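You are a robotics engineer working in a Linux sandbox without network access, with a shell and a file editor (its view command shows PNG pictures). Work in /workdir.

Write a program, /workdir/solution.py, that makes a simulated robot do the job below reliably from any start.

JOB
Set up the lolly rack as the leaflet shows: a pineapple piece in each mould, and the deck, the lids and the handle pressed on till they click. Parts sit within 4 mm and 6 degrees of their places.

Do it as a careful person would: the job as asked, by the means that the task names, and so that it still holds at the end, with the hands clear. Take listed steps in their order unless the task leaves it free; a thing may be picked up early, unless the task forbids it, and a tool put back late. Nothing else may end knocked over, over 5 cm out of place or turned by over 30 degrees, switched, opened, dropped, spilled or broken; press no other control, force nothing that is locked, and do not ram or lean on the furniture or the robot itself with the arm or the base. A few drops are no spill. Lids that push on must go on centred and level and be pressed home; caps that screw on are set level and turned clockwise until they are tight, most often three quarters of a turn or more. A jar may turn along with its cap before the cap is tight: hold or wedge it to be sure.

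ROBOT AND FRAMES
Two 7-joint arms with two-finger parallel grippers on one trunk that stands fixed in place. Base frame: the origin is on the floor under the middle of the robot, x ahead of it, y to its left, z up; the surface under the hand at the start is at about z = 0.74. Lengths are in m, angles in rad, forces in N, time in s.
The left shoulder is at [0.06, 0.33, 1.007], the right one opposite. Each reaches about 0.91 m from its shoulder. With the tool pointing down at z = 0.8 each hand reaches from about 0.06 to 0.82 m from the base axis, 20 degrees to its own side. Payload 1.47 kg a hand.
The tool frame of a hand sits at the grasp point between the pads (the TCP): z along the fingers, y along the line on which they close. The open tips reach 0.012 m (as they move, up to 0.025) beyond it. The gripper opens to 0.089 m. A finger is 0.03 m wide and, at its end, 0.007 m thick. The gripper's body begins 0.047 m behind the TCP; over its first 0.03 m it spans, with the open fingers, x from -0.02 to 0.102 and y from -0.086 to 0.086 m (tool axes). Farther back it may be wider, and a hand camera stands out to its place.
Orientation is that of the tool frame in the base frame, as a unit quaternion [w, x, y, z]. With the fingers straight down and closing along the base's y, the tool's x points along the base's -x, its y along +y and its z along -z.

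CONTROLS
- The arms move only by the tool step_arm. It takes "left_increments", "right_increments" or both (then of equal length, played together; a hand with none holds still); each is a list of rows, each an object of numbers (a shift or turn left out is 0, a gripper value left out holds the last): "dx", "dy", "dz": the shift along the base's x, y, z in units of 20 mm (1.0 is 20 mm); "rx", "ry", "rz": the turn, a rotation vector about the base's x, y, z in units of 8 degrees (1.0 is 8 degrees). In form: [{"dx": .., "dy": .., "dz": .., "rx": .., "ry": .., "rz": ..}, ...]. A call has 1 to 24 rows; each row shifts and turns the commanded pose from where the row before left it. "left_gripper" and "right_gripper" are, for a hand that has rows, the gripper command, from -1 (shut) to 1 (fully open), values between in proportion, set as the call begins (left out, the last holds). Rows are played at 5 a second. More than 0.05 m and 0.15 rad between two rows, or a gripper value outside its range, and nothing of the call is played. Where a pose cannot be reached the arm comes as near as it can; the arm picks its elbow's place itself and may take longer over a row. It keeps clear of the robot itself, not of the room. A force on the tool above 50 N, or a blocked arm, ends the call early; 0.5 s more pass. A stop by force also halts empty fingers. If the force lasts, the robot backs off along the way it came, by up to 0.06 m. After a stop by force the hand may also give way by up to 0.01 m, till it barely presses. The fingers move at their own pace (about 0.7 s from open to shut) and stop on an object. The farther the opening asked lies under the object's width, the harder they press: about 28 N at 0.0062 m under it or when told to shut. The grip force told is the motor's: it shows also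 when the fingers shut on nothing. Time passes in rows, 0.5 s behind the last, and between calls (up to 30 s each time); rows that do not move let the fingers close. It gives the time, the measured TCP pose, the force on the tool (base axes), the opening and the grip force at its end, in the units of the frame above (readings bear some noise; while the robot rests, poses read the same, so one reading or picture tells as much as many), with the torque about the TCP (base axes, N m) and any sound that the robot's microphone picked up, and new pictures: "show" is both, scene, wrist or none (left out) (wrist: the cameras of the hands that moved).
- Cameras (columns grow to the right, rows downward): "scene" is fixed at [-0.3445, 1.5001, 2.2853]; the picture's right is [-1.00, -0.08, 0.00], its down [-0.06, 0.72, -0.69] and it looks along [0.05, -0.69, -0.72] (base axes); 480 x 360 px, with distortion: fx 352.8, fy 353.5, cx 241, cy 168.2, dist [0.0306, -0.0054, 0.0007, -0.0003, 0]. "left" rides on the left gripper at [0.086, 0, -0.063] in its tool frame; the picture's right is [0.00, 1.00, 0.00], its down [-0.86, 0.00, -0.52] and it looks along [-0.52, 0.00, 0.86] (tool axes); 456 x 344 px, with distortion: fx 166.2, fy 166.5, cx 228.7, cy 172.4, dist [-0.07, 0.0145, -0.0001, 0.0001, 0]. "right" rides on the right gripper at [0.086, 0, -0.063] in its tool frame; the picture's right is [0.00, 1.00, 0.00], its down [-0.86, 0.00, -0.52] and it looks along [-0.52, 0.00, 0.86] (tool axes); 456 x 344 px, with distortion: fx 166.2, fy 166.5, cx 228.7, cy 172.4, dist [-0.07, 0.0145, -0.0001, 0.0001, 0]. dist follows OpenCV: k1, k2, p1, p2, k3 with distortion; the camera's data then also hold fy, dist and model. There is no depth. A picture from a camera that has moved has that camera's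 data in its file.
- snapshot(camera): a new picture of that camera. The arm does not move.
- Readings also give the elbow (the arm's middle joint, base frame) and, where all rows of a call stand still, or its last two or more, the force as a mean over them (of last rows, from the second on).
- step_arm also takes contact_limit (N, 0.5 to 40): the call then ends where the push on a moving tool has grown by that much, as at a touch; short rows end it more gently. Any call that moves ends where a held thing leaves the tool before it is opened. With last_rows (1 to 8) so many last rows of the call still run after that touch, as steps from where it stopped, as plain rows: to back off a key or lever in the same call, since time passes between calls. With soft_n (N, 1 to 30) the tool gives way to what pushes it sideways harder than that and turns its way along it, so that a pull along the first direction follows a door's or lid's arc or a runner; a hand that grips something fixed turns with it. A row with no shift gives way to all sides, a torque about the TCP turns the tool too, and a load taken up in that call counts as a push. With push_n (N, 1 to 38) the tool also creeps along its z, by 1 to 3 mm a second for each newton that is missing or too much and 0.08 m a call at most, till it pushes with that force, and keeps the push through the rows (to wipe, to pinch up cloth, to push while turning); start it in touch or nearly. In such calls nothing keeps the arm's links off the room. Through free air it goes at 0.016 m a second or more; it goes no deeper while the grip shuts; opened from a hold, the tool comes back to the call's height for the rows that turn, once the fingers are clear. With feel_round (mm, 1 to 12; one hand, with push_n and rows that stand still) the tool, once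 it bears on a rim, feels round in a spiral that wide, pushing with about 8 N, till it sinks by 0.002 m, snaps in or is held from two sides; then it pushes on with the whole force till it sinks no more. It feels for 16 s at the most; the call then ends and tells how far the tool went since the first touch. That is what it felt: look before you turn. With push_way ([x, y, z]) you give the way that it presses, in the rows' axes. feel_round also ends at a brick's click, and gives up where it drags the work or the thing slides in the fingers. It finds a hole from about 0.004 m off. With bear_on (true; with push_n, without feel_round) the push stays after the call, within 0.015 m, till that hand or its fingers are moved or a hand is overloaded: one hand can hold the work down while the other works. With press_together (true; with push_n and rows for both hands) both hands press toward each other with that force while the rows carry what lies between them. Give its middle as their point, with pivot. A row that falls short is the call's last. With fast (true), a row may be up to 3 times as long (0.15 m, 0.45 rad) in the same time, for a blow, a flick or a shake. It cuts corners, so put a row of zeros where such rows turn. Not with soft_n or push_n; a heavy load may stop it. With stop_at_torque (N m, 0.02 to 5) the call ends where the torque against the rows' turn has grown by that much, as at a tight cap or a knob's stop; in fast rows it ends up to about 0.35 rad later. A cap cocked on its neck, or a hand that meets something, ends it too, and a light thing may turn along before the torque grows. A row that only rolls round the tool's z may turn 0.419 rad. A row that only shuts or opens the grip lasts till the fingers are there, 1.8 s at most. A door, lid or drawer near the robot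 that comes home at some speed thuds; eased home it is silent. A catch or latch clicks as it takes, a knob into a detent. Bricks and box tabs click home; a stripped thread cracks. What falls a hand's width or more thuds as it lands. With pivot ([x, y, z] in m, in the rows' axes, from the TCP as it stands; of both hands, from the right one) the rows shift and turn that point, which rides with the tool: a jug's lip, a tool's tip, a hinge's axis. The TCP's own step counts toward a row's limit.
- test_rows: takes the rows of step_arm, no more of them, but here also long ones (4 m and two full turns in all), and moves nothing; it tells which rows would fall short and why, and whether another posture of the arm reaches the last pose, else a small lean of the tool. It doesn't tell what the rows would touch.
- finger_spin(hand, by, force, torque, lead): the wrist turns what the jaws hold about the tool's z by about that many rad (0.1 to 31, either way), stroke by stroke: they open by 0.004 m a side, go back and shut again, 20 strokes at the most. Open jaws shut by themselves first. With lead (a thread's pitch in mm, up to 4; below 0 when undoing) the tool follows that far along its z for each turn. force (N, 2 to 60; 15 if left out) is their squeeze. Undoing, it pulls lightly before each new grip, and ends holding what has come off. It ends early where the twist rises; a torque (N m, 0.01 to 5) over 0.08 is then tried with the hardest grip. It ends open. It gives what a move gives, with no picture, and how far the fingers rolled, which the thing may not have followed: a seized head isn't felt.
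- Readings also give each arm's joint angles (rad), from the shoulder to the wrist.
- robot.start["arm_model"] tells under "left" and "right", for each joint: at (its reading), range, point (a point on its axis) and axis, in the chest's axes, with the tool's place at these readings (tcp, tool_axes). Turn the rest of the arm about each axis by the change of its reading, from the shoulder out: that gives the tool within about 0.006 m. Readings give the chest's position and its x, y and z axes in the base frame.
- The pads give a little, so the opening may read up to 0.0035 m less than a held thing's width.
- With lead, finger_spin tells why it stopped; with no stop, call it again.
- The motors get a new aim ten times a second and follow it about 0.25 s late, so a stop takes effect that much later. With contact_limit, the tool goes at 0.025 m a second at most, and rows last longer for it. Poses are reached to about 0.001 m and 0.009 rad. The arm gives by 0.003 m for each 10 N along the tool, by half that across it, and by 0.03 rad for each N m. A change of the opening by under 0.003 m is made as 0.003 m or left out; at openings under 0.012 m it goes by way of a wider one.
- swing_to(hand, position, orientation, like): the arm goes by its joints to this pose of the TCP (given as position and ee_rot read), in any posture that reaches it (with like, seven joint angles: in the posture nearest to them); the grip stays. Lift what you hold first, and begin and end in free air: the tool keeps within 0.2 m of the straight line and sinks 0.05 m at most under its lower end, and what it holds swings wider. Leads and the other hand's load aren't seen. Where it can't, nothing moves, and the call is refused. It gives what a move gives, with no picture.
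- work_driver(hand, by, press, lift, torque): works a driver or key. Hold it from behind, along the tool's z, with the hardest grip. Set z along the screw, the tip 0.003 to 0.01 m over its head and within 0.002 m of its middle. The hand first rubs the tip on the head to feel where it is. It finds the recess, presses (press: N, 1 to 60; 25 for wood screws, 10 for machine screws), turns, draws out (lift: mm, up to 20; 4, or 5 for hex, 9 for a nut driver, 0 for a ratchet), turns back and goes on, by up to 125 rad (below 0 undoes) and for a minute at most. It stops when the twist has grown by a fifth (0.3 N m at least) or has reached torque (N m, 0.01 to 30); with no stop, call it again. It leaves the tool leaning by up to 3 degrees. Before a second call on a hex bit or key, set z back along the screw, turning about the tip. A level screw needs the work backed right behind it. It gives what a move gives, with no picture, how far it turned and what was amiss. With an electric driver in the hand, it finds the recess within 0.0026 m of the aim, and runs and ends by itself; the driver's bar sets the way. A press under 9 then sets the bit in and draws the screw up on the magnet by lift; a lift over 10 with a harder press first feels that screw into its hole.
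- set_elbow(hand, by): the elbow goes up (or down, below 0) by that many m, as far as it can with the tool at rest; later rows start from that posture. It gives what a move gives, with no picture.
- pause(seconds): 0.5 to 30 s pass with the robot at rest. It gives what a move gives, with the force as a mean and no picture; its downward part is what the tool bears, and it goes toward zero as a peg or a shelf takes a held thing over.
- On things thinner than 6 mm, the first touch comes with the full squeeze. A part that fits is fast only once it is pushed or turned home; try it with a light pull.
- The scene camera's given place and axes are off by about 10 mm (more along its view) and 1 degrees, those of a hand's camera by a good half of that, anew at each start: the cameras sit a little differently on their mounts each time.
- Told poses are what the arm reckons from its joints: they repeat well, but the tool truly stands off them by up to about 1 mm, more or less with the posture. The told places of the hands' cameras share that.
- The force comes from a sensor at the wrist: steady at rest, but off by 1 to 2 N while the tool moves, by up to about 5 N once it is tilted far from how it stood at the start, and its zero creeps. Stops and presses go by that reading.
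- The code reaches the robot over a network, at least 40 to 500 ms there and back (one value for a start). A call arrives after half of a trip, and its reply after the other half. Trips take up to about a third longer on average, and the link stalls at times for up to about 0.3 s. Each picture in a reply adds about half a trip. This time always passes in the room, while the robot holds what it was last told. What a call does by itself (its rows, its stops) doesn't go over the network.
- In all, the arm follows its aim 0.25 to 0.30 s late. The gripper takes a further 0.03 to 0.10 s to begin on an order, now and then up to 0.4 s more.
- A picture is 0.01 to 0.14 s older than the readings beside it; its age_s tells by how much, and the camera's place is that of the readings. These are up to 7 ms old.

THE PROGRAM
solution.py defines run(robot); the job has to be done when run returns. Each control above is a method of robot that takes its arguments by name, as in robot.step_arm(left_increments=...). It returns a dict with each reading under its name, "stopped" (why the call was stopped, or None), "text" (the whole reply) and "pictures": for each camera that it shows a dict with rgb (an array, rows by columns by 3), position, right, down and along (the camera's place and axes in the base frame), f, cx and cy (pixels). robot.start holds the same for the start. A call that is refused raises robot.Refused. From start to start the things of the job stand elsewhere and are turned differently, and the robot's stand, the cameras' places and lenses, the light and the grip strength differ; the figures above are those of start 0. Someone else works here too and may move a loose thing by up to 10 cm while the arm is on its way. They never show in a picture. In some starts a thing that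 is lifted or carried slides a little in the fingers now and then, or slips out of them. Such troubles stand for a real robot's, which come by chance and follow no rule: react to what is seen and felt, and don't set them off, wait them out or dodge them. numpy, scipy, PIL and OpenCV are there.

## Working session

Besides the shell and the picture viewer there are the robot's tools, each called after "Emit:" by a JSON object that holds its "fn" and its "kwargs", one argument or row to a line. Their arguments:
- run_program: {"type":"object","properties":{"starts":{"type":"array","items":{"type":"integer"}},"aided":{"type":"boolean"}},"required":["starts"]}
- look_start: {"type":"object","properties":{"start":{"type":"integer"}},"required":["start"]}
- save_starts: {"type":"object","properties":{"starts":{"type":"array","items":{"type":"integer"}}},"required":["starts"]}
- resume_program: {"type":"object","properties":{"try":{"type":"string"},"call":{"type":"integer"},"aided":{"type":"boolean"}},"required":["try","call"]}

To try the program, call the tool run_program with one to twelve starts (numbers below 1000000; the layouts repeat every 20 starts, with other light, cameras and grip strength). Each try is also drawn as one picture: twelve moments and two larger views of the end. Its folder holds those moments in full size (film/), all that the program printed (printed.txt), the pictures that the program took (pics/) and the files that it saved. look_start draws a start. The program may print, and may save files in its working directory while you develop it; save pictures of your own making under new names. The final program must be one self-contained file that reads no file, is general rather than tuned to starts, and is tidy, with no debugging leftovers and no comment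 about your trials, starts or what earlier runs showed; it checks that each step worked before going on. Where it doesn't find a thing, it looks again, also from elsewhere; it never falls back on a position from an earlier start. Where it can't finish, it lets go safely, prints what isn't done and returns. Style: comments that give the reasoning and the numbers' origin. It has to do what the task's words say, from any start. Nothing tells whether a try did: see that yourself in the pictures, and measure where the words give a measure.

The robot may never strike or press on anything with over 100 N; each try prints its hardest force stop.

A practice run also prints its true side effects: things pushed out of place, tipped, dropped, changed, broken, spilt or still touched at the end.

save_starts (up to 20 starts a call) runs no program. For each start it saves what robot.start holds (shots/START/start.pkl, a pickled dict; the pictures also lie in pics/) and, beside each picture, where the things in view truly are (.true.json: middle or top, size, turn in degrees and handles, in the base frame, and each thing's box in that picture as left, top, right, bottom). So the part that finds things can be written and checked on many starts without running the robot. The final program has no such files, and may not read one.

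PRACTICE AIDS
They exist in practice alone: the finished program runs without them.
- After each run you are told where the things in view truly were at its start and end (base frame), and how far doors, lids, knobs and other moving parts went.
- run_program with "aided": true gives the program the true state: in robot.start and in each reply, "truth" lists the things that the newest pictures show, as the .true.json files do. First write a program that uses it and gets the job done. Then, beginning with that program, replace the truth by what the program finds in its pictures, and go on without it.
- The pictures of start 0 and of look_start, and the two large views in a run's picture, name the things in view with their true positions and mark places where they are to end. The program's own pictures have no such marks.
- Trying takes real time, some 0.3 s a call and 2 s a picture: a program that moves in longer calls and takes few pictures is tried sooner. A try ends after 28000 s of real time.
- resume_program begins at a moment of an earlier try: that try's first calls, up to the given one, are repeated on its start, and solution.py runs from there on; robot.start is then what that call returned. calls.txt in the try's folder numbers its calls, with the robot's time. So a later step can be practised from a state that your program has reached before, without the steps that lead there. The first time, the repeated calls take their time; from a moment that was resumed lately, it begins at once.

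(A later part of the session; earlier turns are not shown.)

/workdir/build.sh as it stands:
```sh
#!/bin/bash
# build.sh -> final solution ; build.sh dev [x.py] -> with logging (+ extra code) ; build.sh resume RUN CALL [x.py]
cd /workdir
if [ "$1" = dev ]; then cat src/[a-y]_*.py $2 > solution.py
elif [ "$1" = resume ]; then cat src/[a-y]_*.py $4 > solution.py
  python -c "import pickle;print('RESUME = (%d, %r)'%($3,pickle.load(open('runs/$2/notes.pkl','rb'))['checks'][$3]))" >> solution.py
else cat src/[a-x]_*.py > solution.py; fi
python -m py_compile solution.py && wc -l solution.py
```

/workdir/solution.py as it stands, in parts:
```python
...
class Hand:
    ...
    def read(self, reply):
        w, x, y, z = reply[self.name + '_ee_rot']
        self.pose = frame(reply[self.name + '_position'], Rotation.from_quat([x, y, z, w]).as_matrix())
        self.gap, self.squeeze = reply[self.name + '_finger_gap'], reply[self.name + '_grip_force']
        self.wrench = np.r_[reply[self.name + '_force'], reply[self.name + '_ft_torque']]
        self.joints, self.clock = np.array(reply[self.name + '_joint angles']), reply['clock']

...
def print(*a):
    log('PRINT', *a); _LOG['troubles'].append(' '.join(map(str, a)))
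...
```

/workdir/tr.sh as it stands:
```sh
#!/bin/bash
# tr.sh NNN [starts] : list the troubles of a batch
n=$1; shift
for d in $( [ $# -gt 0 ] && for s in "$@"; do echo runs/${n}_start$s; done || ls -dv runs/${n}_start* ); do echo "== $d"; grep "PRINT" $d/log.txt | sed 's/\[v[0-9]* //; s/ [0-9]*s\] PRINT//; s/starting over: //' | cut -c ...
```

Emit:
{"fn": "run_program", "kwargs": {
  "starts": [53,54,55,59,61,62,63,65,66,67]
}}

```text
start 53: the program ran to its end; ended at 1212 s after 683 calls; force stops 0; side effects: none; picture: runs/031_start53/film.png
truly, at the start (base frame, m): lolly rack base middle [0.512, 0.149, 0.772], turned -92.0 degrees; tall lolly mould middle [0.591, 0.535, 0.786], turned -90.0 degrees; pineapple piece middle [0.321, 0.239, 0.752], turned -85.0 degrees; tall lolly mould middle [0.59, 0.453, 0.786], turned -90.0 degrees; pineapple piece middle [0.327, 0.177, 0.752], turned 101.0 degrees; tall lolly mould middle [0.59, 0.371, 0.786], turned -90.0 degrees; pineapple piece middle [0.332, 0.122, 0.752], turned -94.0 degrees; tall lolly mould middle [0.531, 0.536, 0.786], turned -90.0 degrees; pineapple piece middle [0.363, 0.244, 0.752], turned 102.0 degrees; tall lolly mould middle [0.53, 0.454, 0.786], turned -90.0 degrees; pineapple piece middle [0.368, 0.18, 0.752], turned -86.0 degrees; tall lolly mould middle [0.685, 0.464, 0.782], turned -172.0 degrees; pineapple piece middle [0.373, 0.125, 0.752], turned 90.0 degrees; rack deck middle [0.432, 0.454, 0.754], turned -90.0 degrees; stick lid middle [0.522, -0.063, 0.792], turned -89.0 degrees; stick lid middle [0.314, -0.154, 0.761], turned 150.0 degrees
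truly, at the end (base frame, m): lolly rack base middle [0.511, 0.15, 0.772], turned -93.0 degrees; tall lolly mould middle [0.551, 0.215, 0.788], turned -93.0 degrees; tall lolly mould middle [0.478, 0.22, 0.788], turned -92.0 degrees; tall lolly mould middle [0.544, 0.08, 0.788], turned -93.0 degrees; pineapple piece middle [0.55, 0.207, 0.762], turned 123.0 degrees; tall lolly mould middle [0.472, 0.083, 0.788], turned -93.0 degrees; tall lolly mould middle [0.475, 0.152, 0.788], turned -92.0 degrees; tall lolly mould middle [0.547, 0.148, 0.788], turned -93.0 degrees; pineapple piece middle [0.547, 0.142, 0.758], turned -80.0 degrees; rack deck middle [0.511, 0.15, 0.806], turned -93.0 degrees; stick lid middle [0.551, 0.215, 0.824], turned -93.0 degrees; stick lid middle [0.478, 0.22, 0.824], turned -92.0 degrees; stick lid middle [0.475, 0.152, 0.824], turned -92.0 degrees; stick lid middle [0.544, 0.08, 0.824], turned -93.0 degrees; stick lid middle [0.547, 0.148, 0.824], turned -93.0 degrees; stick lid middle [0.472, 0.083, 0.824], turned 87.0 degrees
1211 s, 1 notes; last: The rack is set up.

start 54: the program ran to its end; ended at 1459 s after 778 calls; force stops 0; side effects: none; picture: runs/031_start54/film.png
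truly, at the start (base frame, m): lolly rack base middle [0.636, 0.217, 0.772], turned -91.0 degrees; tall lolly mould middle [0.738, 0.582, 0.786], turned -90.0 degrees; pineapple piece middle [0.471, 0.255, 0.752], turned -88.0 degrees; tall lolly mould middle [0.738, 0.5, 0.786], turned -90.0 degrees; pineapple piece middle [0.473, 0.193, 0.752], turned 98.0 degrees; tall lolly mould middle [0.738, 0.418, 0.786], turned -90.0 degrees; pineapple piece middle [0.476, 0.138, 0.752], turned -97.0 degrees; tall lolly mould middle [0.678, 0.582, 0.786], turned -90.0 degrees; pineapple piece middle [0.513, 0.258, 0.752], turned 99.0 degrees; tall lolly mould middle [0.678, 0.5, 0.786], turned -90.0 degrees; pineapple piece middle [0.515, 0.194, 0.752], turned -89.0 degrees; tall lolly mould middle [0.899, 0.521, 0.782], turned -82.0 degrees; pineapple piece middle [0.518, 0.139, 0.752], turned 87.0 degrees; rack deck middle [0.58, 0.5, 0.754], turned -90.0 degrees; stick lid middle [0.676, 0.007, 0.792], turned -89.0 degrees; stick lid middle [0.767, -0.06, 0.764], turned -59.0 degrees
truly, at the end (base frame, m): lolly rack base middle [0.635, 0.217, 0.772], turned -91.0 degrees; tall lolly mould middle [0.67, 0.148, 0.788], turned -91.0 degrees; tall lolly mould middle [0.6, 0.285, 0.788], turned -91.0 degrees; pineapple piece middle [0.599, 0.145, 0.762], turned 122.0 degrees; tall lolly mould middle [0.598, 0.149, 0.788], turned -90.0 degrees; tall lolly mould middle [0.599, 0.216, 0.788], turned -91.0 degrees; tall lolly mould middle [0.671, 0.217, 0.788], turned -90.0 degrees; tall lolly mould middle [0.671, 0.285, 0.788], turned -91.0 degrees; rack deck middle [0.635, 0.217, 0.806], turned -91.0 degrees; stick lid middle [0.671, 0.217, 0.824], turned -90.0 degrees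; stick lid middle [0.67, 0.148, 0.824], turned 90.0 degrees; stick lid middle [0.599, 0.216, 0.824], turned -91.0 degrees; stick lid middle [0.6, 0.285, 0.824], turned -91.0 degrees; stick lid middle [0.671, 0.285, 0.824], turned 90.0 degrees; stick lid middle [0.598, 0.149, 0.824], turned -90.0 degrees; carrying handle middle [0.635, 0.217, 0.851], turned -91.0 degrees
1459 s, 2 notes; last: The rack is set up.

start 55: the program ran to its end; ended at 1181 s after 660 calls; force stops 0; side effects: none; picture: runs/031_start55/film.png
truly, at the start (base frame, m): lolly rack base middle [0.559, 0.1, 0.772], turned -97.0 degrees; tall lolly mould middle [0.638, 0.482, 0.786], turned -90.0 degrees; pineapple piece middle [0.381, 0.134, 0.752], turned -87.0 degrees; tall lolly mould middle [0.638, 0.4, 0.786], turned -90.0 degrees; pineapple piece middle [0.384, 0.071, 0.752], turned 99.0 degrees; tall lolly mould middle [0.703, 0.426, 0.782], turned -130.0 degrees; pineapple piece middle [0.386, 0.016, 0.752], turned -96.0 degrees; tall lolly mould middle [0.578, 0.482, 0.786], turned -90.0 degrees; pineapple piece middle [0.423, 0.136, 0.752], turned 100.0 degrees; tall lolly mould middle [0.578, 0.4, 0.786], turned -90.0 degrees; pineapple piece middle [0.426, 0.073, 0.752], turned -89.0 degrees; tall lolly mould middle [0.578, 0.318, 0.786], turned -90.0 degrees; pineapple piece middle [0.428, 0.017, 0.752], turned 88.0 degrees; rack deck middle [0.48, 0.4, 0.754], turned -90.0 degrees; stick lid middle [0.568, -0.135, 0.792], turned -88.0 degrees; stick lid middle [0.571, -0.217, 0.792], turned -88.0 degrees
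truly, at the end (base frame, m): lolly rack base middle [0.558, 0.101, 0.772], turned -97.0 degrees; tall lolly mould middle [0.53, 0.172, 0.788], turned -97.0 degrees; tall lolly mould middle [0.593, 0.096, 0.788], turned -97.0 degrees; tall lolly mould middle [0.601, 0.164, 0.788], turned -97.0 degrees; pineapple piece middle [0.528, 0.17, 0.758], turned -85.0 degrees; tall lolly mould middle [0.514, 0.037, 0.788], turned -97.0 degrees; tall lolly mould middle [0.522, 0.104, 0.788], turned -97.0 degrees; tall lolly mould middle [0.585, 0.03, 0.788], turned -97.0 degrees; pineapple piece middle [0.601, 0.158, 0.758], turned 96.0 degrees; rack deck middle [0.558, 0.101, 0.806], turned -97.0 degrees; stick lid middle [0.522, 0.104, 0.824], turned 84.0 degrees; stick lid middle [0.593, 0.096, 0.824], turned 84.0 degrees; stick lid middle [0.53, 0.172, 0.824], turned 83.0 degrees; stick lid middle [0.514, 0.037, 0.824], turned -97.0 degrees; stick lid middle [0.585, 0.03, 0.824], turned 83.0 degrees; stick lid middle [0.601, 0.164, 0.824], turned -96.0 degrees
1180 s, 2 notes; last: The rack is set up.

start 59: the program ran to its end; ended at 1593 s after 810 calls; force stops 0; side effects: none; picture: runs/031_start59/film.png
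truly, at the start (base frame, m): lolly rack base middle [0.582, 0.255, 0.772], turned -91.0 degrees; tall lolly mould middle [0.688, 0.632, 0.786], turned -90.0 degrees; pineapple piece middle [0.407, 0.304, 0.752], turned -91.0 degrees; tall lolly mould middle [0.688, 0.55, 0.786], turned -90.0 degrees; pineapple piece middle [0.406, 0.241, 0.752], turned 95.0 degrees; tall lolly mould middle [0.847, 0.666, 0.782], turned 29.0 degrees; pineapple piece middle [0.405, 0.186, 0.752], turned -100.0 degrees; tall lolly mould middle [0.628, 0.632, 0.786], turned -90.0 degrees; pineapple piece middle [0.449, 0.304, 0.752], turned 96.0 degrees; tall lolly mould middle [0.628, 0.55, 0.786], turned -90.0 degrees; pineapple piece middle [0.448, 0.24, 0.752], turned -93.0 degrees; tall lolly mould middle [0.821, 0.495, 0.782], turned -14.0 degrees; pineapple piece middle [0.447, 0.185, 0.752], turned 84.0 degrees; rack deck middle [0.53, 0.55, 0.754], turned -90.0 degrees; stick lid middle [0.621, 0.059, 0.792], turned -91.0 degrees; stick lid middle [0.62, -0.023, 0.792], turned -91.0 degrees
truly, at the end (base frame, m): lolly rack base middle [0.64, 0.242, 0.772], turned -92.0 degrees; tall lolly mould middle [0.676, 0.241, 0.788], turned -92.0 degrees; tall lolly mould middle [0.673, 0.174, 0.788], turned -92.0 degrees; tall lolly mould middle [0.602, 0.176, 0.788], turned 88.0 degrees; rack deck middle [0.64, 0.242, 0.806], turned -92.0 degrees; stick lid middle [0.607, 0.312, 0.824], turned -92.0 degrees; stick lid middle [0.604, 0.244, 0.824], turned -92.0 degrees; stick lid middle [0.673, 0.174, 0.824], turned -92.0 degrees; stick lid middle [0.602, 0.176, 0.824], turned -92.0 degrees; stick lid middle [0.676, 0.241, 0.824], turned -92.0 degrees; stick lid middle [0.679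, 0.309, 0.824], turned 88.0 degrees; carrying handle middle [0.64, 0.242, 0.851], turned -93.0 degrees; long fruit dish middle [0.427, 0.244, 0.744], turned -91.0 degrees; mould tray middle [0.59, 0.55, 0.749], turned -90.0 degrees
1593 s, 4 notes; last: The rack is set up.

start 61: the program ran to its end; ended at 1428 s after 854 calls; force stops 0; side effects: none; picture: runs/031_start61/film.png
truly, at the start (base frame, m): lolly rack base middle [0.662, 0.159, 0.772], turned -93.0 degrees; tall lolly mould middle [0.738, 0.532, 0.786], turned -90.0 degrees; pineapple piece middle [0.493, 0.213, 0.752], turned -92.0 degrees; tall lolly mould middle [0.738, 0.45, 0.786], turned -90.0 degrees; pineapple piece middle [0.491, 0.15, 0.752], turned 94.0 degrees; tall lolly mould middle [0.848, 0.468, 0.782], turned 5.0 degrees; pineapple piece middle [0.489, 0.095, 0.752], turned -101.0 degrees; tall lolly mould middle [0.678, 0.532, 0.786], turned -90.0 degrees; pineapple piece middle [0.535, 0.212, 0.752], turned 95.0 degrees; tall lolly mould middle [0.678, 0.45, 0.786], turned -90.0 degrees; pineapple piece middle [0.533, 0.148, 0.752], turned -93.0 degrees; tall lolly mould middle [0.678, 0.368, 0.786], turned -90.0 degrees; pineapple piece middle [0.531, 0.093, 0.752], turned 83.0 degrees; rack deck middle [0.58, 0.45, 0.754], turned -90.0 degrees; stick lid middle [0.667, -0.063, 0.792], turned -91.0 degrees; stick lid middle [0.442, -0.161, 0.755], turned 3.0 degrees
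truly, at the end (base frame, m): lolly rack base middle [0.659, 0.16, 0.772], turned -94.0 degrees; tall lolly mould middle [0.699, 0.225, 0.788], turned -93.0 degrees; tall lolly mould middle [0.691, 0.09, 0.788], turned -94.0 degrees; tall lolly mould middle [0.627, 0.23, 0.788], turned -94.0 degrees; tall lolly mould middle [0.624, 0.162, 0.788], turned -94.0 degrees; pineapple piece middle [0.701, 0.221, 0.758], turned -101.0 degrees; tall lolly mould middle [0.619, 0.093, 0.788], turned -94.0 degrees; pineapple piece middle [0.627, 0.223, 0.762], turned 121.0 degrees; tall lolly mould middle [0.695, 0.158, 0.788], turned 86.0 degrees; rack deck middle [0.659, 0.16, 0.806], turned -94.0 degrees; stick lid middle [0.619, 0.093, 0.824], turned -93.0 degrees; stick lid middle [0.699, 0.225, 0.824], turned -93.0 degrees; stick lid middle [0.691, 0.09, 0.824], turned -93.0 degrees; stick lid middle [0.627, 0.23, 0.824], turned -94.0 degrees; stick lid middle [0.624, 0.162, 0.824], turned -93.0 degrees; stick lid middle [0.695, 0.158, 0.824], turned -94.0 degrees
1427 s, 3 notes; last: The rack is set up.

start 62: the program ran to its end; ended at 1222 s after 757 calls; force stops 0; side effects: none; picture: runs/031_start62/film.png
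truly, at the start (base frame, m): lolly rack base middle [0.606, 0.134, 0.772], turned -93.0 degrees; tall lolly mould middle [0.695, 0.509, 0.786], turned -92.0 degrees; pineapple piece middle [0.402, 0.199, 0.752], turned -91.0 degrees; tall lolly mould middle [0.693, 0.427, 0.786], turned -92.0 degrees; pineapple piece middle [0.401, 0.136, 0.752], turned 95.0 degrees; tall lolly mould middle [0.817, 0.438, 0.782], turned 35.0 degrees; pineapple piece middle [0.401, 0.081, 0.752], turned -100.0 degrees; tall lolly mould middle [0.635, 0.511, 0.786], turned -92.0 degrees; pineapple piece middle [0.444, 0.199, 0.752], turned 96.0 degrees; tall lolly mould middle [0.633, 0.429, 0.786], turned -92.0 degrees; pineapple piece middle [0.443, 0.135, 0.752], turned -92.0 degrees; tall lolly mould middle [0.63, 0.347, 0.786], turned -92.0 degrees; pineapple piece middle [0.443, 0.08, 0.752], turned 84.0 degrees; rack deck middle [0.535, 0.432, 0.754], turned -92.0 degrees; stick lid middle [0.62, -0.073, 0.792], turned -92.0 degrees; stick lid middle [0.617, -0.155, 0.792], turned -92.0 degrees
truly, at the end (base frame, m): lolly rack base middle [0.604, 0.136, 0.772], turned -93.0 degrees; tall lolly mould middle [0.571, 0.205, 0.788], turned -93.0 degrees; tall lolly mould middle [0.569, 0.137, 0.788], turned -93.0 degrees; tall lolly mould middle [0.644, 0.202, 0.788], turned -92.0 degrees; tall lolly mould middle [0.565, 0.069, 0.788], turned -93.0 degrees; pineapple piece middle [0.644, 0.206, 0.762], turned 110.0 degrees; tall lolly mould middle [0.64, 0.134, 0.788], turned -92.0 degrees; rack deck middle [0.604, 0.136, 0.806], turned -93.0 degrees; stick lid middle [0.565, 0.069, 0.824], turned -93.0 degrees; stick lid middle [0.569, 0.137, 0.824], turned -93.0 degrees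; stick lid middle [0.637, 0.065, 0.824], turned -93.0 degrees; stick lid middle [0.644, 0.202, 0.824], turned -92.0 degrees; stick lid middle [0.571, 0.205, 0.824], turned -93.0 degrees; stick lid middle [0.64, 0.134, 0.824], turned -92.0 degrees; carrying handle middle [0.604, 0.136, 0.851], turned -93.0 degrees
1221 s, 5 notes; last: The rack is set up.

start 63: the program ran to its end; ended at 1246 s after 701 calls; force stops 0; side effects: none; picture: runs/031_start63/film.png
truly, at the start (base frame, m): lolly rack base middle [0.546, 0.034, 0.772], turned -92.0 degrees; tall lolly mould middle [0.638, 0.432, 0.786], turned -90.0 degrees; pineapple piece middle [0.383, 0.089, 0.752], turned -101.0 degrees; tall lolly mould middle [0.638, 0.35, 0.786], turned -90.0 degrees; pineapple piece middle [0.371, 0.028, 0.752], turned 85.0 degrees; tall lolly mould middle [0.701, 0.311, 0.782], turned 102.0 degrees; pineapple piece middle [0.36, -0.026, 0.752], turned -110.0 degrees; tall lolly mould middle [0.578, 0.432, 0.786], turned -90.0 degrees; pineapple piece middle [0.424, 0.082, 0.752], turned 86.0 degrees; tall lolly mould middle [0.578, 0.35, 0.786], turned -90.0 degrees; pineapple piece middle [0.412, 0.02, 0.752], turned -103.0 degrees; tall lolly mould middle [0.578, 0.268, 0.786], turned -90.0 degrees; pineapple piece middle [0.401, -0.035, 0.752], turned 74.0 degrees; rack deck middle [0.48, 0.35, 0.754], turned -90.0 degrees; stick lid middle [0.56, -0.168, 0.792], turned -90.0 degrees; stick lid middle [0.385, -0.397, 0.761], turned -107.0 degrees
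truly, at the end (base frame, m): lolly rack base middle [0.544, 0.035, 0.772], turned -92.0 degrees; tall lolly mould middle [0.58, 0.034, 0.788], turned -91.0 degrees; tall lolly mould middle [0.581, 0.102, 0.788], turned -92.0 degrees; pineapple piece middle [0.58, 0.035, 0.762], turned 116.0 degrees; tall lolly mould middle [0.506, -0.033, 0.788], turned 89.0 degrees; pineapple piece middle [0.579, 0.106, 0.758], turned -93.0 degrees; tall lolly mould middle [0.51, 0.104, 0.788], turned -92.0 degrees; tall lolly mould middle [0.578, -0.035, 0.788], turned -92.0 degrees; tall lolly mould middle [0.508, 0.036, 0.788], turned -92.0 degrees; rack deck middle [0.544, 0.035, 0.806], turned -92.0 degrees; stick lid middle [0.508, 0.036, 0.824], turned -91.0 degrees; stick lid middle [0.51, 0.104, 0.824], turned -92.0 degrees; stick lid middle [0.581, 0.102, 0.824], turned 89.0 degrees; stick lid middle [0.506, -0.033, 0.824], turned -92.0 degrees; stick lid middle [0.578, -0.035, 0.824], turned -91.0 degrees; stick lid middle [0.58, 0.034, 0.824], turned -91.0 degrees
1245 s, 1 notes; last: The rack is set up.

start 65: the program ran to its end; ended at 1322 s after 775 calls; force stops 0; side effects: none; picture: runs/031_start65/film.png
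truly, at the start (base frame, m): lolly rack base middle [0.589, 0.225, 0.772], turned -87.0 degrees; tall lolly mould middle [0.691, 0.614, 0.786], turned -88.0 degrees; pineapple piece middle [0.41, 0.273, 0.752], turned -90.0 degrees; tall lolly mould middle [0.693, 0.532, 0.786], turned -88.0 degrees; pineapple piece middle [0.41, 0.21, 0.752], turned 96.0 degrees; tall lolly mould middle [0.844, 0.558, 0.782], turned -128.0 degrees; pineapple piece middle [0.411, 0.155, 0.752], turned -99.0 degrees; tall lolly mould middle [0.631, 0.612, 0.786], turned -88.0 degrees; pineapple piece middle [0.452, 0.274, 0.752], turned 98.0 degrees; tall lolly mould middle [0.633, 0.53, 0.786], turned -88.0 degrees; pineapple piece middle [0.452, 0.21, 0.752], turned -91.0 degrees; tall lolly mould middle [0.636, 0.448, 0.786], turned -88.0 degrees; pineapple piece middle [0.453, 0.155, 0.752], turned 86.0 degrees; rack deck middle [0.535, 0.527, 0.754], turned -88.0 degrees; stick lid middle [0.61, 0.032, 0.792], turned -90.0 degrees; stick lid middle [0.542, -0.042, 0.791], turned 67.0 degrees
truly, at the end (base frame, m): lolly rack base middle [0.586, 0.228, 0.772], turned -88.0 degrees; tall lolly mould middle [0.552, 0.159, 0.788], turned -88.0 degrees; tall lolly mould middle [0.619, 0.297, 0.788], turned -88.0 degrees; tall lolly mould middle [0.547, 0.294, 0.788], turned 92.0 degrees; tall lolly mould middle [0.622, 0.23, 0.788], turned -88.0 degrees; tall lolly mould middle [0.55, 0.227, 0.788], turned -88.0 degrees; tall lolly mould middle [0.624, 0.162, 0.788], turned -87.0 degrees; rack deck middle [0.586, 0.228, 0.806], turned -88.0 degrees; stick lid middle [0.622, 0.23, 0.824], turned -88.0 degrees; stick lid middle [0.547, 0.294, 0.824], turned 92.0 degrees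; stick lid middle [0.552, 0.159, 0.824], turned -88.0 degrees; stick lid middle [0.619, 0.297, 0.824], turned -87.0 degrees; stick lid middle [0.624, 0.162, 0.824], turned -88.0 degrees; stick lid middle [0.55, 0.227, 0.824], turned 93.0 degrees; carrying handle middle [0.586, 0.228, 0.851], turned 92.0 degrees; mould tray middle [0.595, 0.529, 0.749], turned -88.0 degrees
1322 s, 2 notes; last: The rack is set up.

start 66: the program ran to its end; ended at 1081 s after 670 calls; force stops 0; side effects: none; picture: runs/031_start66/film.png
truly, at the start (base frame, m): lolly rack base middle [0.601, 0.136, 0.772], turned -86.0 degrees; tall lolly mould middle [0.688, 0.532, 0.786], turned -90.0 degrees; pineapple piece middle [0.415, 0.179, 0.752], turned -96.0 degrees; tall lolly mould middle [0.688, 0.45, 0.786], turned -90.0 degrees; pineapple piece middle [0.409, 0.116, 0.752], turned 90.0 degrees; tall lolly mould middle [0.783, 0.491, 0.782], turned -16.0 degrees; pineapple piece middle [0.404, 0.062, 0.752], turned -105.0 degrees; tall lolly mould middle [0.628, 0.532, 0.786], turned -90.0 degrees; pineapple piece middle [0.457, 0.175, 0.752], turned 91.0 degrees; tall lolly mould middle [0.628, 0.45, 0.786], turned -90.0 degrees; pineapple piece middle [0.451, 0.112, 0.752], turned -97.0 degrees; tall lolly mould middle [0.628, 0.368, 0.786], turned -90.0 degrees; pineapple piece middle [0.445, 0.057, 0.752], turned 79.0 degrees; rack deck middle [0.53, 0.45, 0.754], turned -90.0 degrees; stick lid middle [0.61, -0.068, 0.792], turned -90.0 degrees; stick lid middle [0.61, -0.15, 0.792], turned -90.0 degrees
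truly, at the end (base frame, m): lolly rack base middle [0.6, 0.137, 0.772], turned -86.0 degrees; tall lolly mould middle [0.565, 0.133, 0.788], turned -86.0 degrees; tall lolly mould middle [0.559, 0.201, 0.788], turned -86.0 degrees; pineapple piece middle [0.634, 0.21, 0.758], turned -89.0 degrees; tall lolly mould middle [0.631, 0.207, 0.788], turned -86.0 degrees; tall lolly mould middle [0.569, 0.065, 0.788], turned -86.0 degrees; tall lolly mould middle [0.636, 0.139, 0.788], turned -85.0 degrees; tall lolly mould middle [0.641, 0.072, 0.788], turned -85.0 degrees; rack deck middle [0.6, 0.137, 0.806], turned -86.0 degrees; stick lid middle [0.569, 0.065, 0.824], turned -86.0 degrees; stick lid middle [0.565, 0.133, 0.824], turned -86.0 degrees; stick lid middle [0.559, 0.201, 0.824], turned 94.0 degrees; stick lid middle [0.631, 0.207, 0.824], turned -86.0 degrees; stick lid middle [0.636, 0.139, 0.824], turned 95.0 degrees; stick lid middle [0.641, 0.072, 0.824], turned 95.0 degrees; carrying handle middle [0.6, 0.137, 0.851], turned -86.0 degrees
1081 s, 1 notes; last: The rack is set up.

start 67: the program ran to its end; ended at 1496 s after 870 calls; force stops 0; side effects: none; picture: runs/031_start67/film.png
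truly, at the start (base frame, m): lolly rack base middle [0.551, 0.2, 0.772], turned -88.0 degrees; tall lolly mould middle [0.638, 0.582, 0.786], turned -90.0 degrees; pineapple piece middle [0.38, 0.266, 0.752], turned -90.0 degrees; tall lolly mould middle [0.638, 0.5, 0.786], turned -90.0 degrees; pineapple piece middle [0.381, 0.203, 0.752], turned 96.0 degrees; tall lolly mould middle [0.776, 0.471, 0.782], turned -119.0 degrees; pineapple piece middle [0.381, 0.148, 0.752], turned -99.0 degrees; tall lolly mould middle [0.578, 0.582, 0.786], turned -90.0 degrees; pineapple piece middle [0.422, 0.267, 0.752], turned 97.0 degrees; tall lolly mould middle [0.578, 0.5, 0.786], turned -90.0 degrees; pineapple piece middle [0.423, 0.203, 0.752], turned -91.0 degrees; tall lolly mould middle [0.578, 0.418, 0.786], turned -90.0 degrees; pineapple piece middle [0.423, 0.148, 0.752], turned 85.0 degrees; rack deck middle [0.48, 0.5, 0.754], turned -90.0 degrees; stick lid middle [0.568, -0.002, 0.792], turned -90.0 degrees; stick lid middle [0.521, -0.155, 0.765], turned -152.0 degrees
truly, at the end (base frame, m): lolly rack base middle [0.549, 0.198, 0.772], turned -87.0 degrees; tall lolly mould middle [0.512, 0.196, 0.788], turned -87.0 degrees; tall lolly mould middle [0.587, 0.132, 0.788], turned -87.0 degrees; tall lolly mould middle [0.516, 0.129, 0.788], turned -87.0 degrees; tall lolly mould middle [0.584, 0.201, 0.788], turned -87.0 degrees; tall lolly mould middle [0.581, 0.268, 0.788], turned -87.0 degrees; pineapple piece middle [0.582, 0.264, 0.762], turned 127.0 degrees; tall lolly mould middle [0.509, 0.265, 0.788], turned -87.0 degrees; rack deck middle [0.549, 0.198, 0.806], turned -87.0 degrees; stick lid middle [0.581, 0.268, 0.824], turned -87.0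 degrees; stick lid middle [0.516, 0.129, 0.824], turned -87.0 degrees; stick lid middle [0.512, 0.196, 0.824], turned 94.0 degrees; stick lid middle [0.584, 0.201, 0.824], turned -88.0 degrees; stick lid middle [0.587, 0.132, 0.824], turned 93.0 degrees; stick lid middle [0.509, 0.265, 0.824], turned 92.0 degrees; carrying handle middle [0.549, 0.198, 0.851], turned -87.0 degrees
1496 s, 2 notes; last: The rack is set up.
```

```bash
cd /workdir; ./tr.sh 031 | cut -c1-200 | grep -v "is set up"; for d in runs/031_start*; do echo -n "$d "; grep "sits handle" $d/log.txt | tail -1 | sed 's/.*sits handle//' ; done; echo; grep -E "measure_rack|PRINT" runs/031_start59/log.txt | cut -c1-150
```

```text
== runs/031_start53
== runs/031_start54
  c683 the lid caught on an edge
== runs/031_start55
  c629 the handle caught on an edge
== runs/031_start59
  c157 the rack was not where it had been
  c505 the lid caught on an edge x2
== runs/031_start61
  c533 the lid caught on an edge x2
== runs/031_start62
  c472 the lid caught on an edge x4
== runs/031_start63
== runs/031_start65
  c737 the handle caught on an edge
== runs/031_start66
== runs/031_start67
  c625 the lid caught on an edge
runs/031_start53  (511.4 150.5 799.8 y87.3 t0.2) [-0.5, 0.6, 0.3, 0.0, -0.2, -0.1] 0.95 130
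runs/031_start54  (635.0 215.9 799.6 y89.4 t0.2) [-0.4, 0.1, 0.2, 0.0, -0.1, 0.0] 0.98 130
runs/031_start55  (558.1 100.9 799.5 y-96.4 t0.6) [0.4, 0.4, 0.2, 0.4, 0.3, 0.2] 0.99 97
runs/031_start59  (639.4 243.3 799.1 y-92.4 t1.0) [-0.5, -1.5, -0.0, -0.7, -0.8, -0.3] 0.98 119
runs/031_start61  (659.0 159.5 798.8 y86.3 t0.3) [-0.2, 0.2, 0.1, 0.1, -0.2, -0.2] 0.96 82
runs/031_start62  (605.4 136.2 799.4 y-92.8 t0.3) [-0.2, 0.2, 0.1, 0.3, -0.2, 0.1] 0.98 89
runs/031_start63  (543.1 33.6 800.0 y-91.5 t0.4) [0.5, -0.3, 0.2, -0.3, 0.2, -0.1] 0.98 93
runs/031_start65  (586.9 227.9 799.5 y92.3 t0.3) [0.4, -0.1, 0.1, -0.2, 0.1, -0.1] 0.98 91
runs/031_start66  (599.9 137.0 799.4 y-85.7 t0.7) [-0.3, -0.2, 0.1, 0.1, -0.8, 0.1] 0.98 88
runs/031_start67  (547.6 198.6 799.5 y-87.4 t0.5) [0.4, -0.2, 0.5, 0.4, -0.4, -0.0] 0.98 90

[v25 c105 217s]   fit#14 measure_rack base (582.1 255.7 740.6 y-91.3 t0.2) [-0.9, 0.5, -0.4, 0.0, 0.0, 0.3] 0.91 333
[v25 c105 217s]   fit#15 measure_rack base (582.1 255.7 740.6 y-91.3 t0.2) [-0.9, 0.5, -0.4, 0.0, 0.0, 0.3] 0.91 334
[v31 c141 295s]   fit#18 measure_rack base (582.2 256.4 740.6 y-91.6 t0.2) [-0.7, 0.2, -0.0, 0.0, -0.0, -0.3] 0.04 3
[v31 c141 295s]   fit#19 measure_rack base (582.9 256.4 740.6 y-91.6 t0.2) [-0.7, 0.9, 0.0, 0.0, -0.0, -0.3] 0.05 4
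[v35 c157 326s]   fit#20 measure_rack base (641.4 243.6 740.7 y-92.5 t0.0) [-1.9, 10.3, 0.1, -0.0, 0.0, -2.5] 0.93 208
[v35 c157 326s]   fit#21 measure_rack base (641.4 243.6 740.7 y-92.4 t0.0) [-1.9, 10.3, 0.1, -0.0, 0.0, -2.4] 0.95 208
[v35 c157 326s] PRINT starting over: the rack was not where it had been
[v97 c505 991s] PRINT starting over: the lid caught on an edge
[v102 c544 1067s] PRINT starting over: the lid caught on an edge
[v141 c776 1518s]   fit#151 measure_rack deck (640.9 242.7 796.1 y-92.2 t0.1) [-0.2, -0.0, -0.2, 0.0, 0.0, 0.0] 0.99 158
[v141 c776 1518s]   fit#152 measure_rack deck (640.9 242.7 796.1 y-92.2 t0.1) [-0.2, -0.0, -0.2, 0.0, 0.0, 0.0] 0.99 158
[v144 c810 1593s] PRINT The rack is set up.
```

```bash
cd /workdir && for s in 62 61; do echo "== $s"; awk '/advance lid/{p=1} /advance handle/{p=0} p' runs/031_start$s/log.txt | grep -E "take (left|right)|put |probe|PRINT|check_load|sits lid|hand_over|set_aside|confirm" | sed 's/\[v[0-9]* //; s/ [0-9]*s\] */ /; s/fit#[0-9]* //; s/ lag .*//; s/starting over: //' | awk '/check_load/{if(c++)next} !/check_load/{c=0} {print}' | grep -B4 -A4 "caught" | cut -c1-125 | head -42; done
```

```text
== 62
c456 take right (617.4 -154.7 800.4 y-92.0 t0.7) final g0 w10 cost 0.3 tilt 20 out [ 0.  0. 65.]
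c460 confirm lid (617.5 -154.2 800.6 y-92.0 t1.3) [-0.5, 0.1, 0.2, 0.0, 0.9, -0.0] 1.00 62
c464 put right (570.1 137.2 831.3 y-92.8 t0.1) tilt 20
c470 probe (569.8 137.8 842.3 y-93.0 t0.4)
c472 PRINT the lid caught on an edge
c472 put right (569.9 137.9 831.3 y-92.9 t0.1) tilt 20
c481 check_load lid (569.4 136.6 890.6 y-92.4 t1.1) [0.3, -0.1, -10.4, -0.2, -0.7, 0.5] 0.77 90
c484 probe (568.6 137.9 831.2 y-92.7 t0.2)
c492 sits lid (570.0 137.4 830.7 y-93.4 t0.3) [0.3, 1.6, -0.5, 0.1, 0.3, -0.4] 1.00 64
c492 take left (530.1 -69.8 800.2 y-92.0 t0.5) final g0 w10 cost 0.0 tilt 0 out [ 0.  0. 65.]
c498 confirm lid (529.4 -69.2 800.2 y-91.7 t1.8) [-0.6, -0.7, -0.0, 0.5, -1.2, 0.2] 0.96 48
c502 put left (643.8 202.0 831.2 y-93.0 t0.0) tilt 0
c508 probe (645.1 202.8 837.2 y-92.9 t0.3)
c510 PRINT the lid caught on an edge
c510 put left (644.2 202.6 831.2 y-92.9 t0.0) tilt 0
c519 check_load lid (645.0 202.7 896.5 y-94.2 t1.0) [0.3, 1.4, -4.3, 0.1, 0.9, -1.3] 0.94 101
c522 probe (645.4 202.3 832.4 y-92.7 t0.2)
c531 sits lid (644.0 203.1 830.9 y-92.0 t0.6) [-0.9, -1.2, -0.4, 0.2, -0.6, 0.8] 1.00 52
c531 take right (537.3 -273.1 800.0 y11.0 t1.7) final g0 w10 cost 0.4 tilt 29 out [ 0.  0. 65.]
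c538 confirm lid (537.3 -272.9 800.5 y10.8 t1.4) [0.1, 0.2, 0.5, -0.2, -0.3, -0.2] 1.00 52
c542 put right (638.4 66.3 831.2 y87.1 t0.1) tilt 30
c548 probe (639.4 66.8 836.7 y87.4 t0.4)
c550 PRINT the lid caught on an edge
c550 put right (639.1 67.0 831.2 y87.4 t0.1) tilt 30
c559 check_load lid (638.2 67.3 896.2 y87.2 t0.4) [0.4, 1.2, -4.9, -0.3, -0.1, -0.3] 0.88 130
c562 probe (637.5 66.9 831.6 y87.2 t0.4)
c570 sits lid (637.7 65.8 831.0 y87.4 t0.1) [-0.6, -1.2, -0.1, -0.1, -0.1, 0.3] 1.00 53
--
c672 ['hand_over', 'pinch'] left [572.9, -128.9, 951.2] F [1.1, 0.4, 0.4] [0.05, 0.18, -0.02] gap 0.0092 28.0  
c676 check_load lid (572.6 -152.7 930.6 y-179.6 t50.7) [0.3, -0.7, 0.5, 0.4, 0.8, -0.0] 0.91 91
c676 put left (639.9 133.5 831.2 y-92.9 t0.0) tilt 1
c684 probe (641.1 133.8 838.1 y-92.8 t0.3)
c686 PRINT the lid caught on an edge
c686 put left (640.0 133.5 831.2 y-92.9 t0.0) tilt 1
c696 check_load lid (641.1 132.9 896.5 y-93.3 t1.7) [0.4, 2.1, -4.3, -0.3, -1.5, -0.5] 0.82 95
c699 probe (641.5 133.0 832.9 y-92.8 t0.1)
c707 sits lid (639.9 133.7 830.8 y-91.3 t0.6) [0.4, -1.5, -0.4, -0.0, 0.6, 1.6] 1.00 51
== 61
c517 ['hand_over', 'pinch'] left [618.5, -122.1, 952.7] F [0.7, -1.1, 0.1] [0.15, 0.05, -0.08] gap 0.0087 27.8  
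c521 check_load lid (618.1 -145.3 929.3 y179.3 t44.0) [0.4, 0.4, -1.2, -0.2, -0.7, -0.0] 0.86 93
c521 put left (623.0 161.9 830.7 y-93.4 t0.1) tilt 0
c531 probe (624.8 160.9 838.7 y-93.4 t0.1)
c533 PRINT the lid caught on an edge
c533 put left (623.6 161.9 830.7 y-93.6 t0.1) tilt 0
c543 check_load lid (622.7 163.6 894.8 y-93.4 t0.2) [-1.6, -0.7, -6.0, 0.0, 0.1, 0.0] 0.82 93
c546 probe (623.4 161.3 832.7 y-93.4 t0.2)
c554 sits lid (623.6 161.7 830.2 y-93.9 t1.0) [-0.2, 0.8, -0.6, 0.0, 1.0, -0.5] 0.94 46
--
c577 ['hand_over', 'pinch'] left [619.7, -122.3, 951.8] F [0.2, -0.7, 0.2] [0.08, 0.0, -0.07] gap 0.0092 28.1  
c581 check_load lid (619.8 -145.5 928.4 y180.0 t44.2) [-0.2, -0.0, -0.9, -0.4, -0.3, 0.2] 0.89 98
c581 put left (698.7 225.2 830.9 y-93.4 t0.1) tilt 0
c590 probe (699.9 225.4 840.4 y-93.4 t0.2)
c592 PRINT the lid caught on an edge
c592 put left (699.5 225.4 830.8 y-93.5 t0.1) tilt 0
c602 check_load lid (698.1 226.4 893.3 y-93.8 t0.6) [-0.4, -0.4, -6.9, 0.3, -0.6, -0.4] 0.92 97
c606 probe (700.1 224.2 833.1 y-93.6 t0.1)
c614 sits lid (699.0 224.8 830.2 y-93.5 t1.0) [0.3, 0.1, -0.8, -0.1, 1.0, -0.1] 0.98 46
```

```bash
cd /workdir && ./build.sh && wc -l solution.py && awk 'length>120' solution.py | head && grep -n -i -E "log\(|debug|truth|open\(|start [0-9]|run [0-9]{3}|TODO" solution.py | head -20; python3 -c "import ast;ast.parse(open('solution.py').read());print('ok')"; cp solution.py solution_final_a.py; md5sum solution.py
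```

```text
2196 solution.py
2196 solution.py
778:            return np.log(sample(view.contrast('rim'), view.project(points)) + 25)
783:        sums[:2] += (seen * np.tanh(ridge / 0.1) * ramp(on, np.log(120), np.log(150))).mean(1), seen.mean(1)
ok
ec6ebaeb12ba24bfd803f2ed464bcfdc  solution.py
```

```bash
cd /workdir; ls; ls src
```

```text
__pycache__
build.sh
cal004.pkl
cam.py
ck.py
dev.py
e1.py
e2.py
e3.py
e4.py
ed.py
explib.py
lg.sh
lids.pkl
lv.py
m1.py
m10.py
m2.py
m3.py
m4.py
m5.py
m6.py
m7.py
m8.py
m9.py
mont.py
o26.pkl
off.py
p1.py
p10.py
p11.py
p12.py
p13.py
p14.py
p15.py
p16.py
p17.py
p18.py
p19.py
p2.py
p20.py
p3.py
p4.py
p5.py
p6.py
p7.py
p8.py
p9.py
pics
runs
sf.py
sheet.py
shots
show.py
solution.py
solution_final_a.py
src
src_bak10
src_bak4
src_bak5
src_bak6
src_bak7
src_bak8
src_bak9
start0
t1.py
t10.py
t11.py
t12.py
t13.py
t14.py
t15.py
t16.py
t17.py
t18.py
t19.py
t2.py
t20.py
t21.py
t22.py
t23.py
t24.py
t25.py
t26.py
t27.py
t28.py
t29.py
t3.py
t30.py
t31.py
t32.py
t33.py
t34.py
t35.py
t36.py
t37.py
t38.py
t39.py
t4.py
t40.py
t41.py
t42.py
t43.py
t5.py
t6.py
t7.py
t8.py
t9.py
tk.py
tr.sh
tr2.sh
v
wrap.py
x1.py
x2.py
x3.py
x4.py
x5.py
x6.py
x7.py
x7full.py
x8.py
x9.py
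xhead.py
a_geom.py
b_parts.py
c_vision.py
d_arm.py
e_scene.py
f_grasp.py
g_find.py
h_job.py
y_dev.py
```

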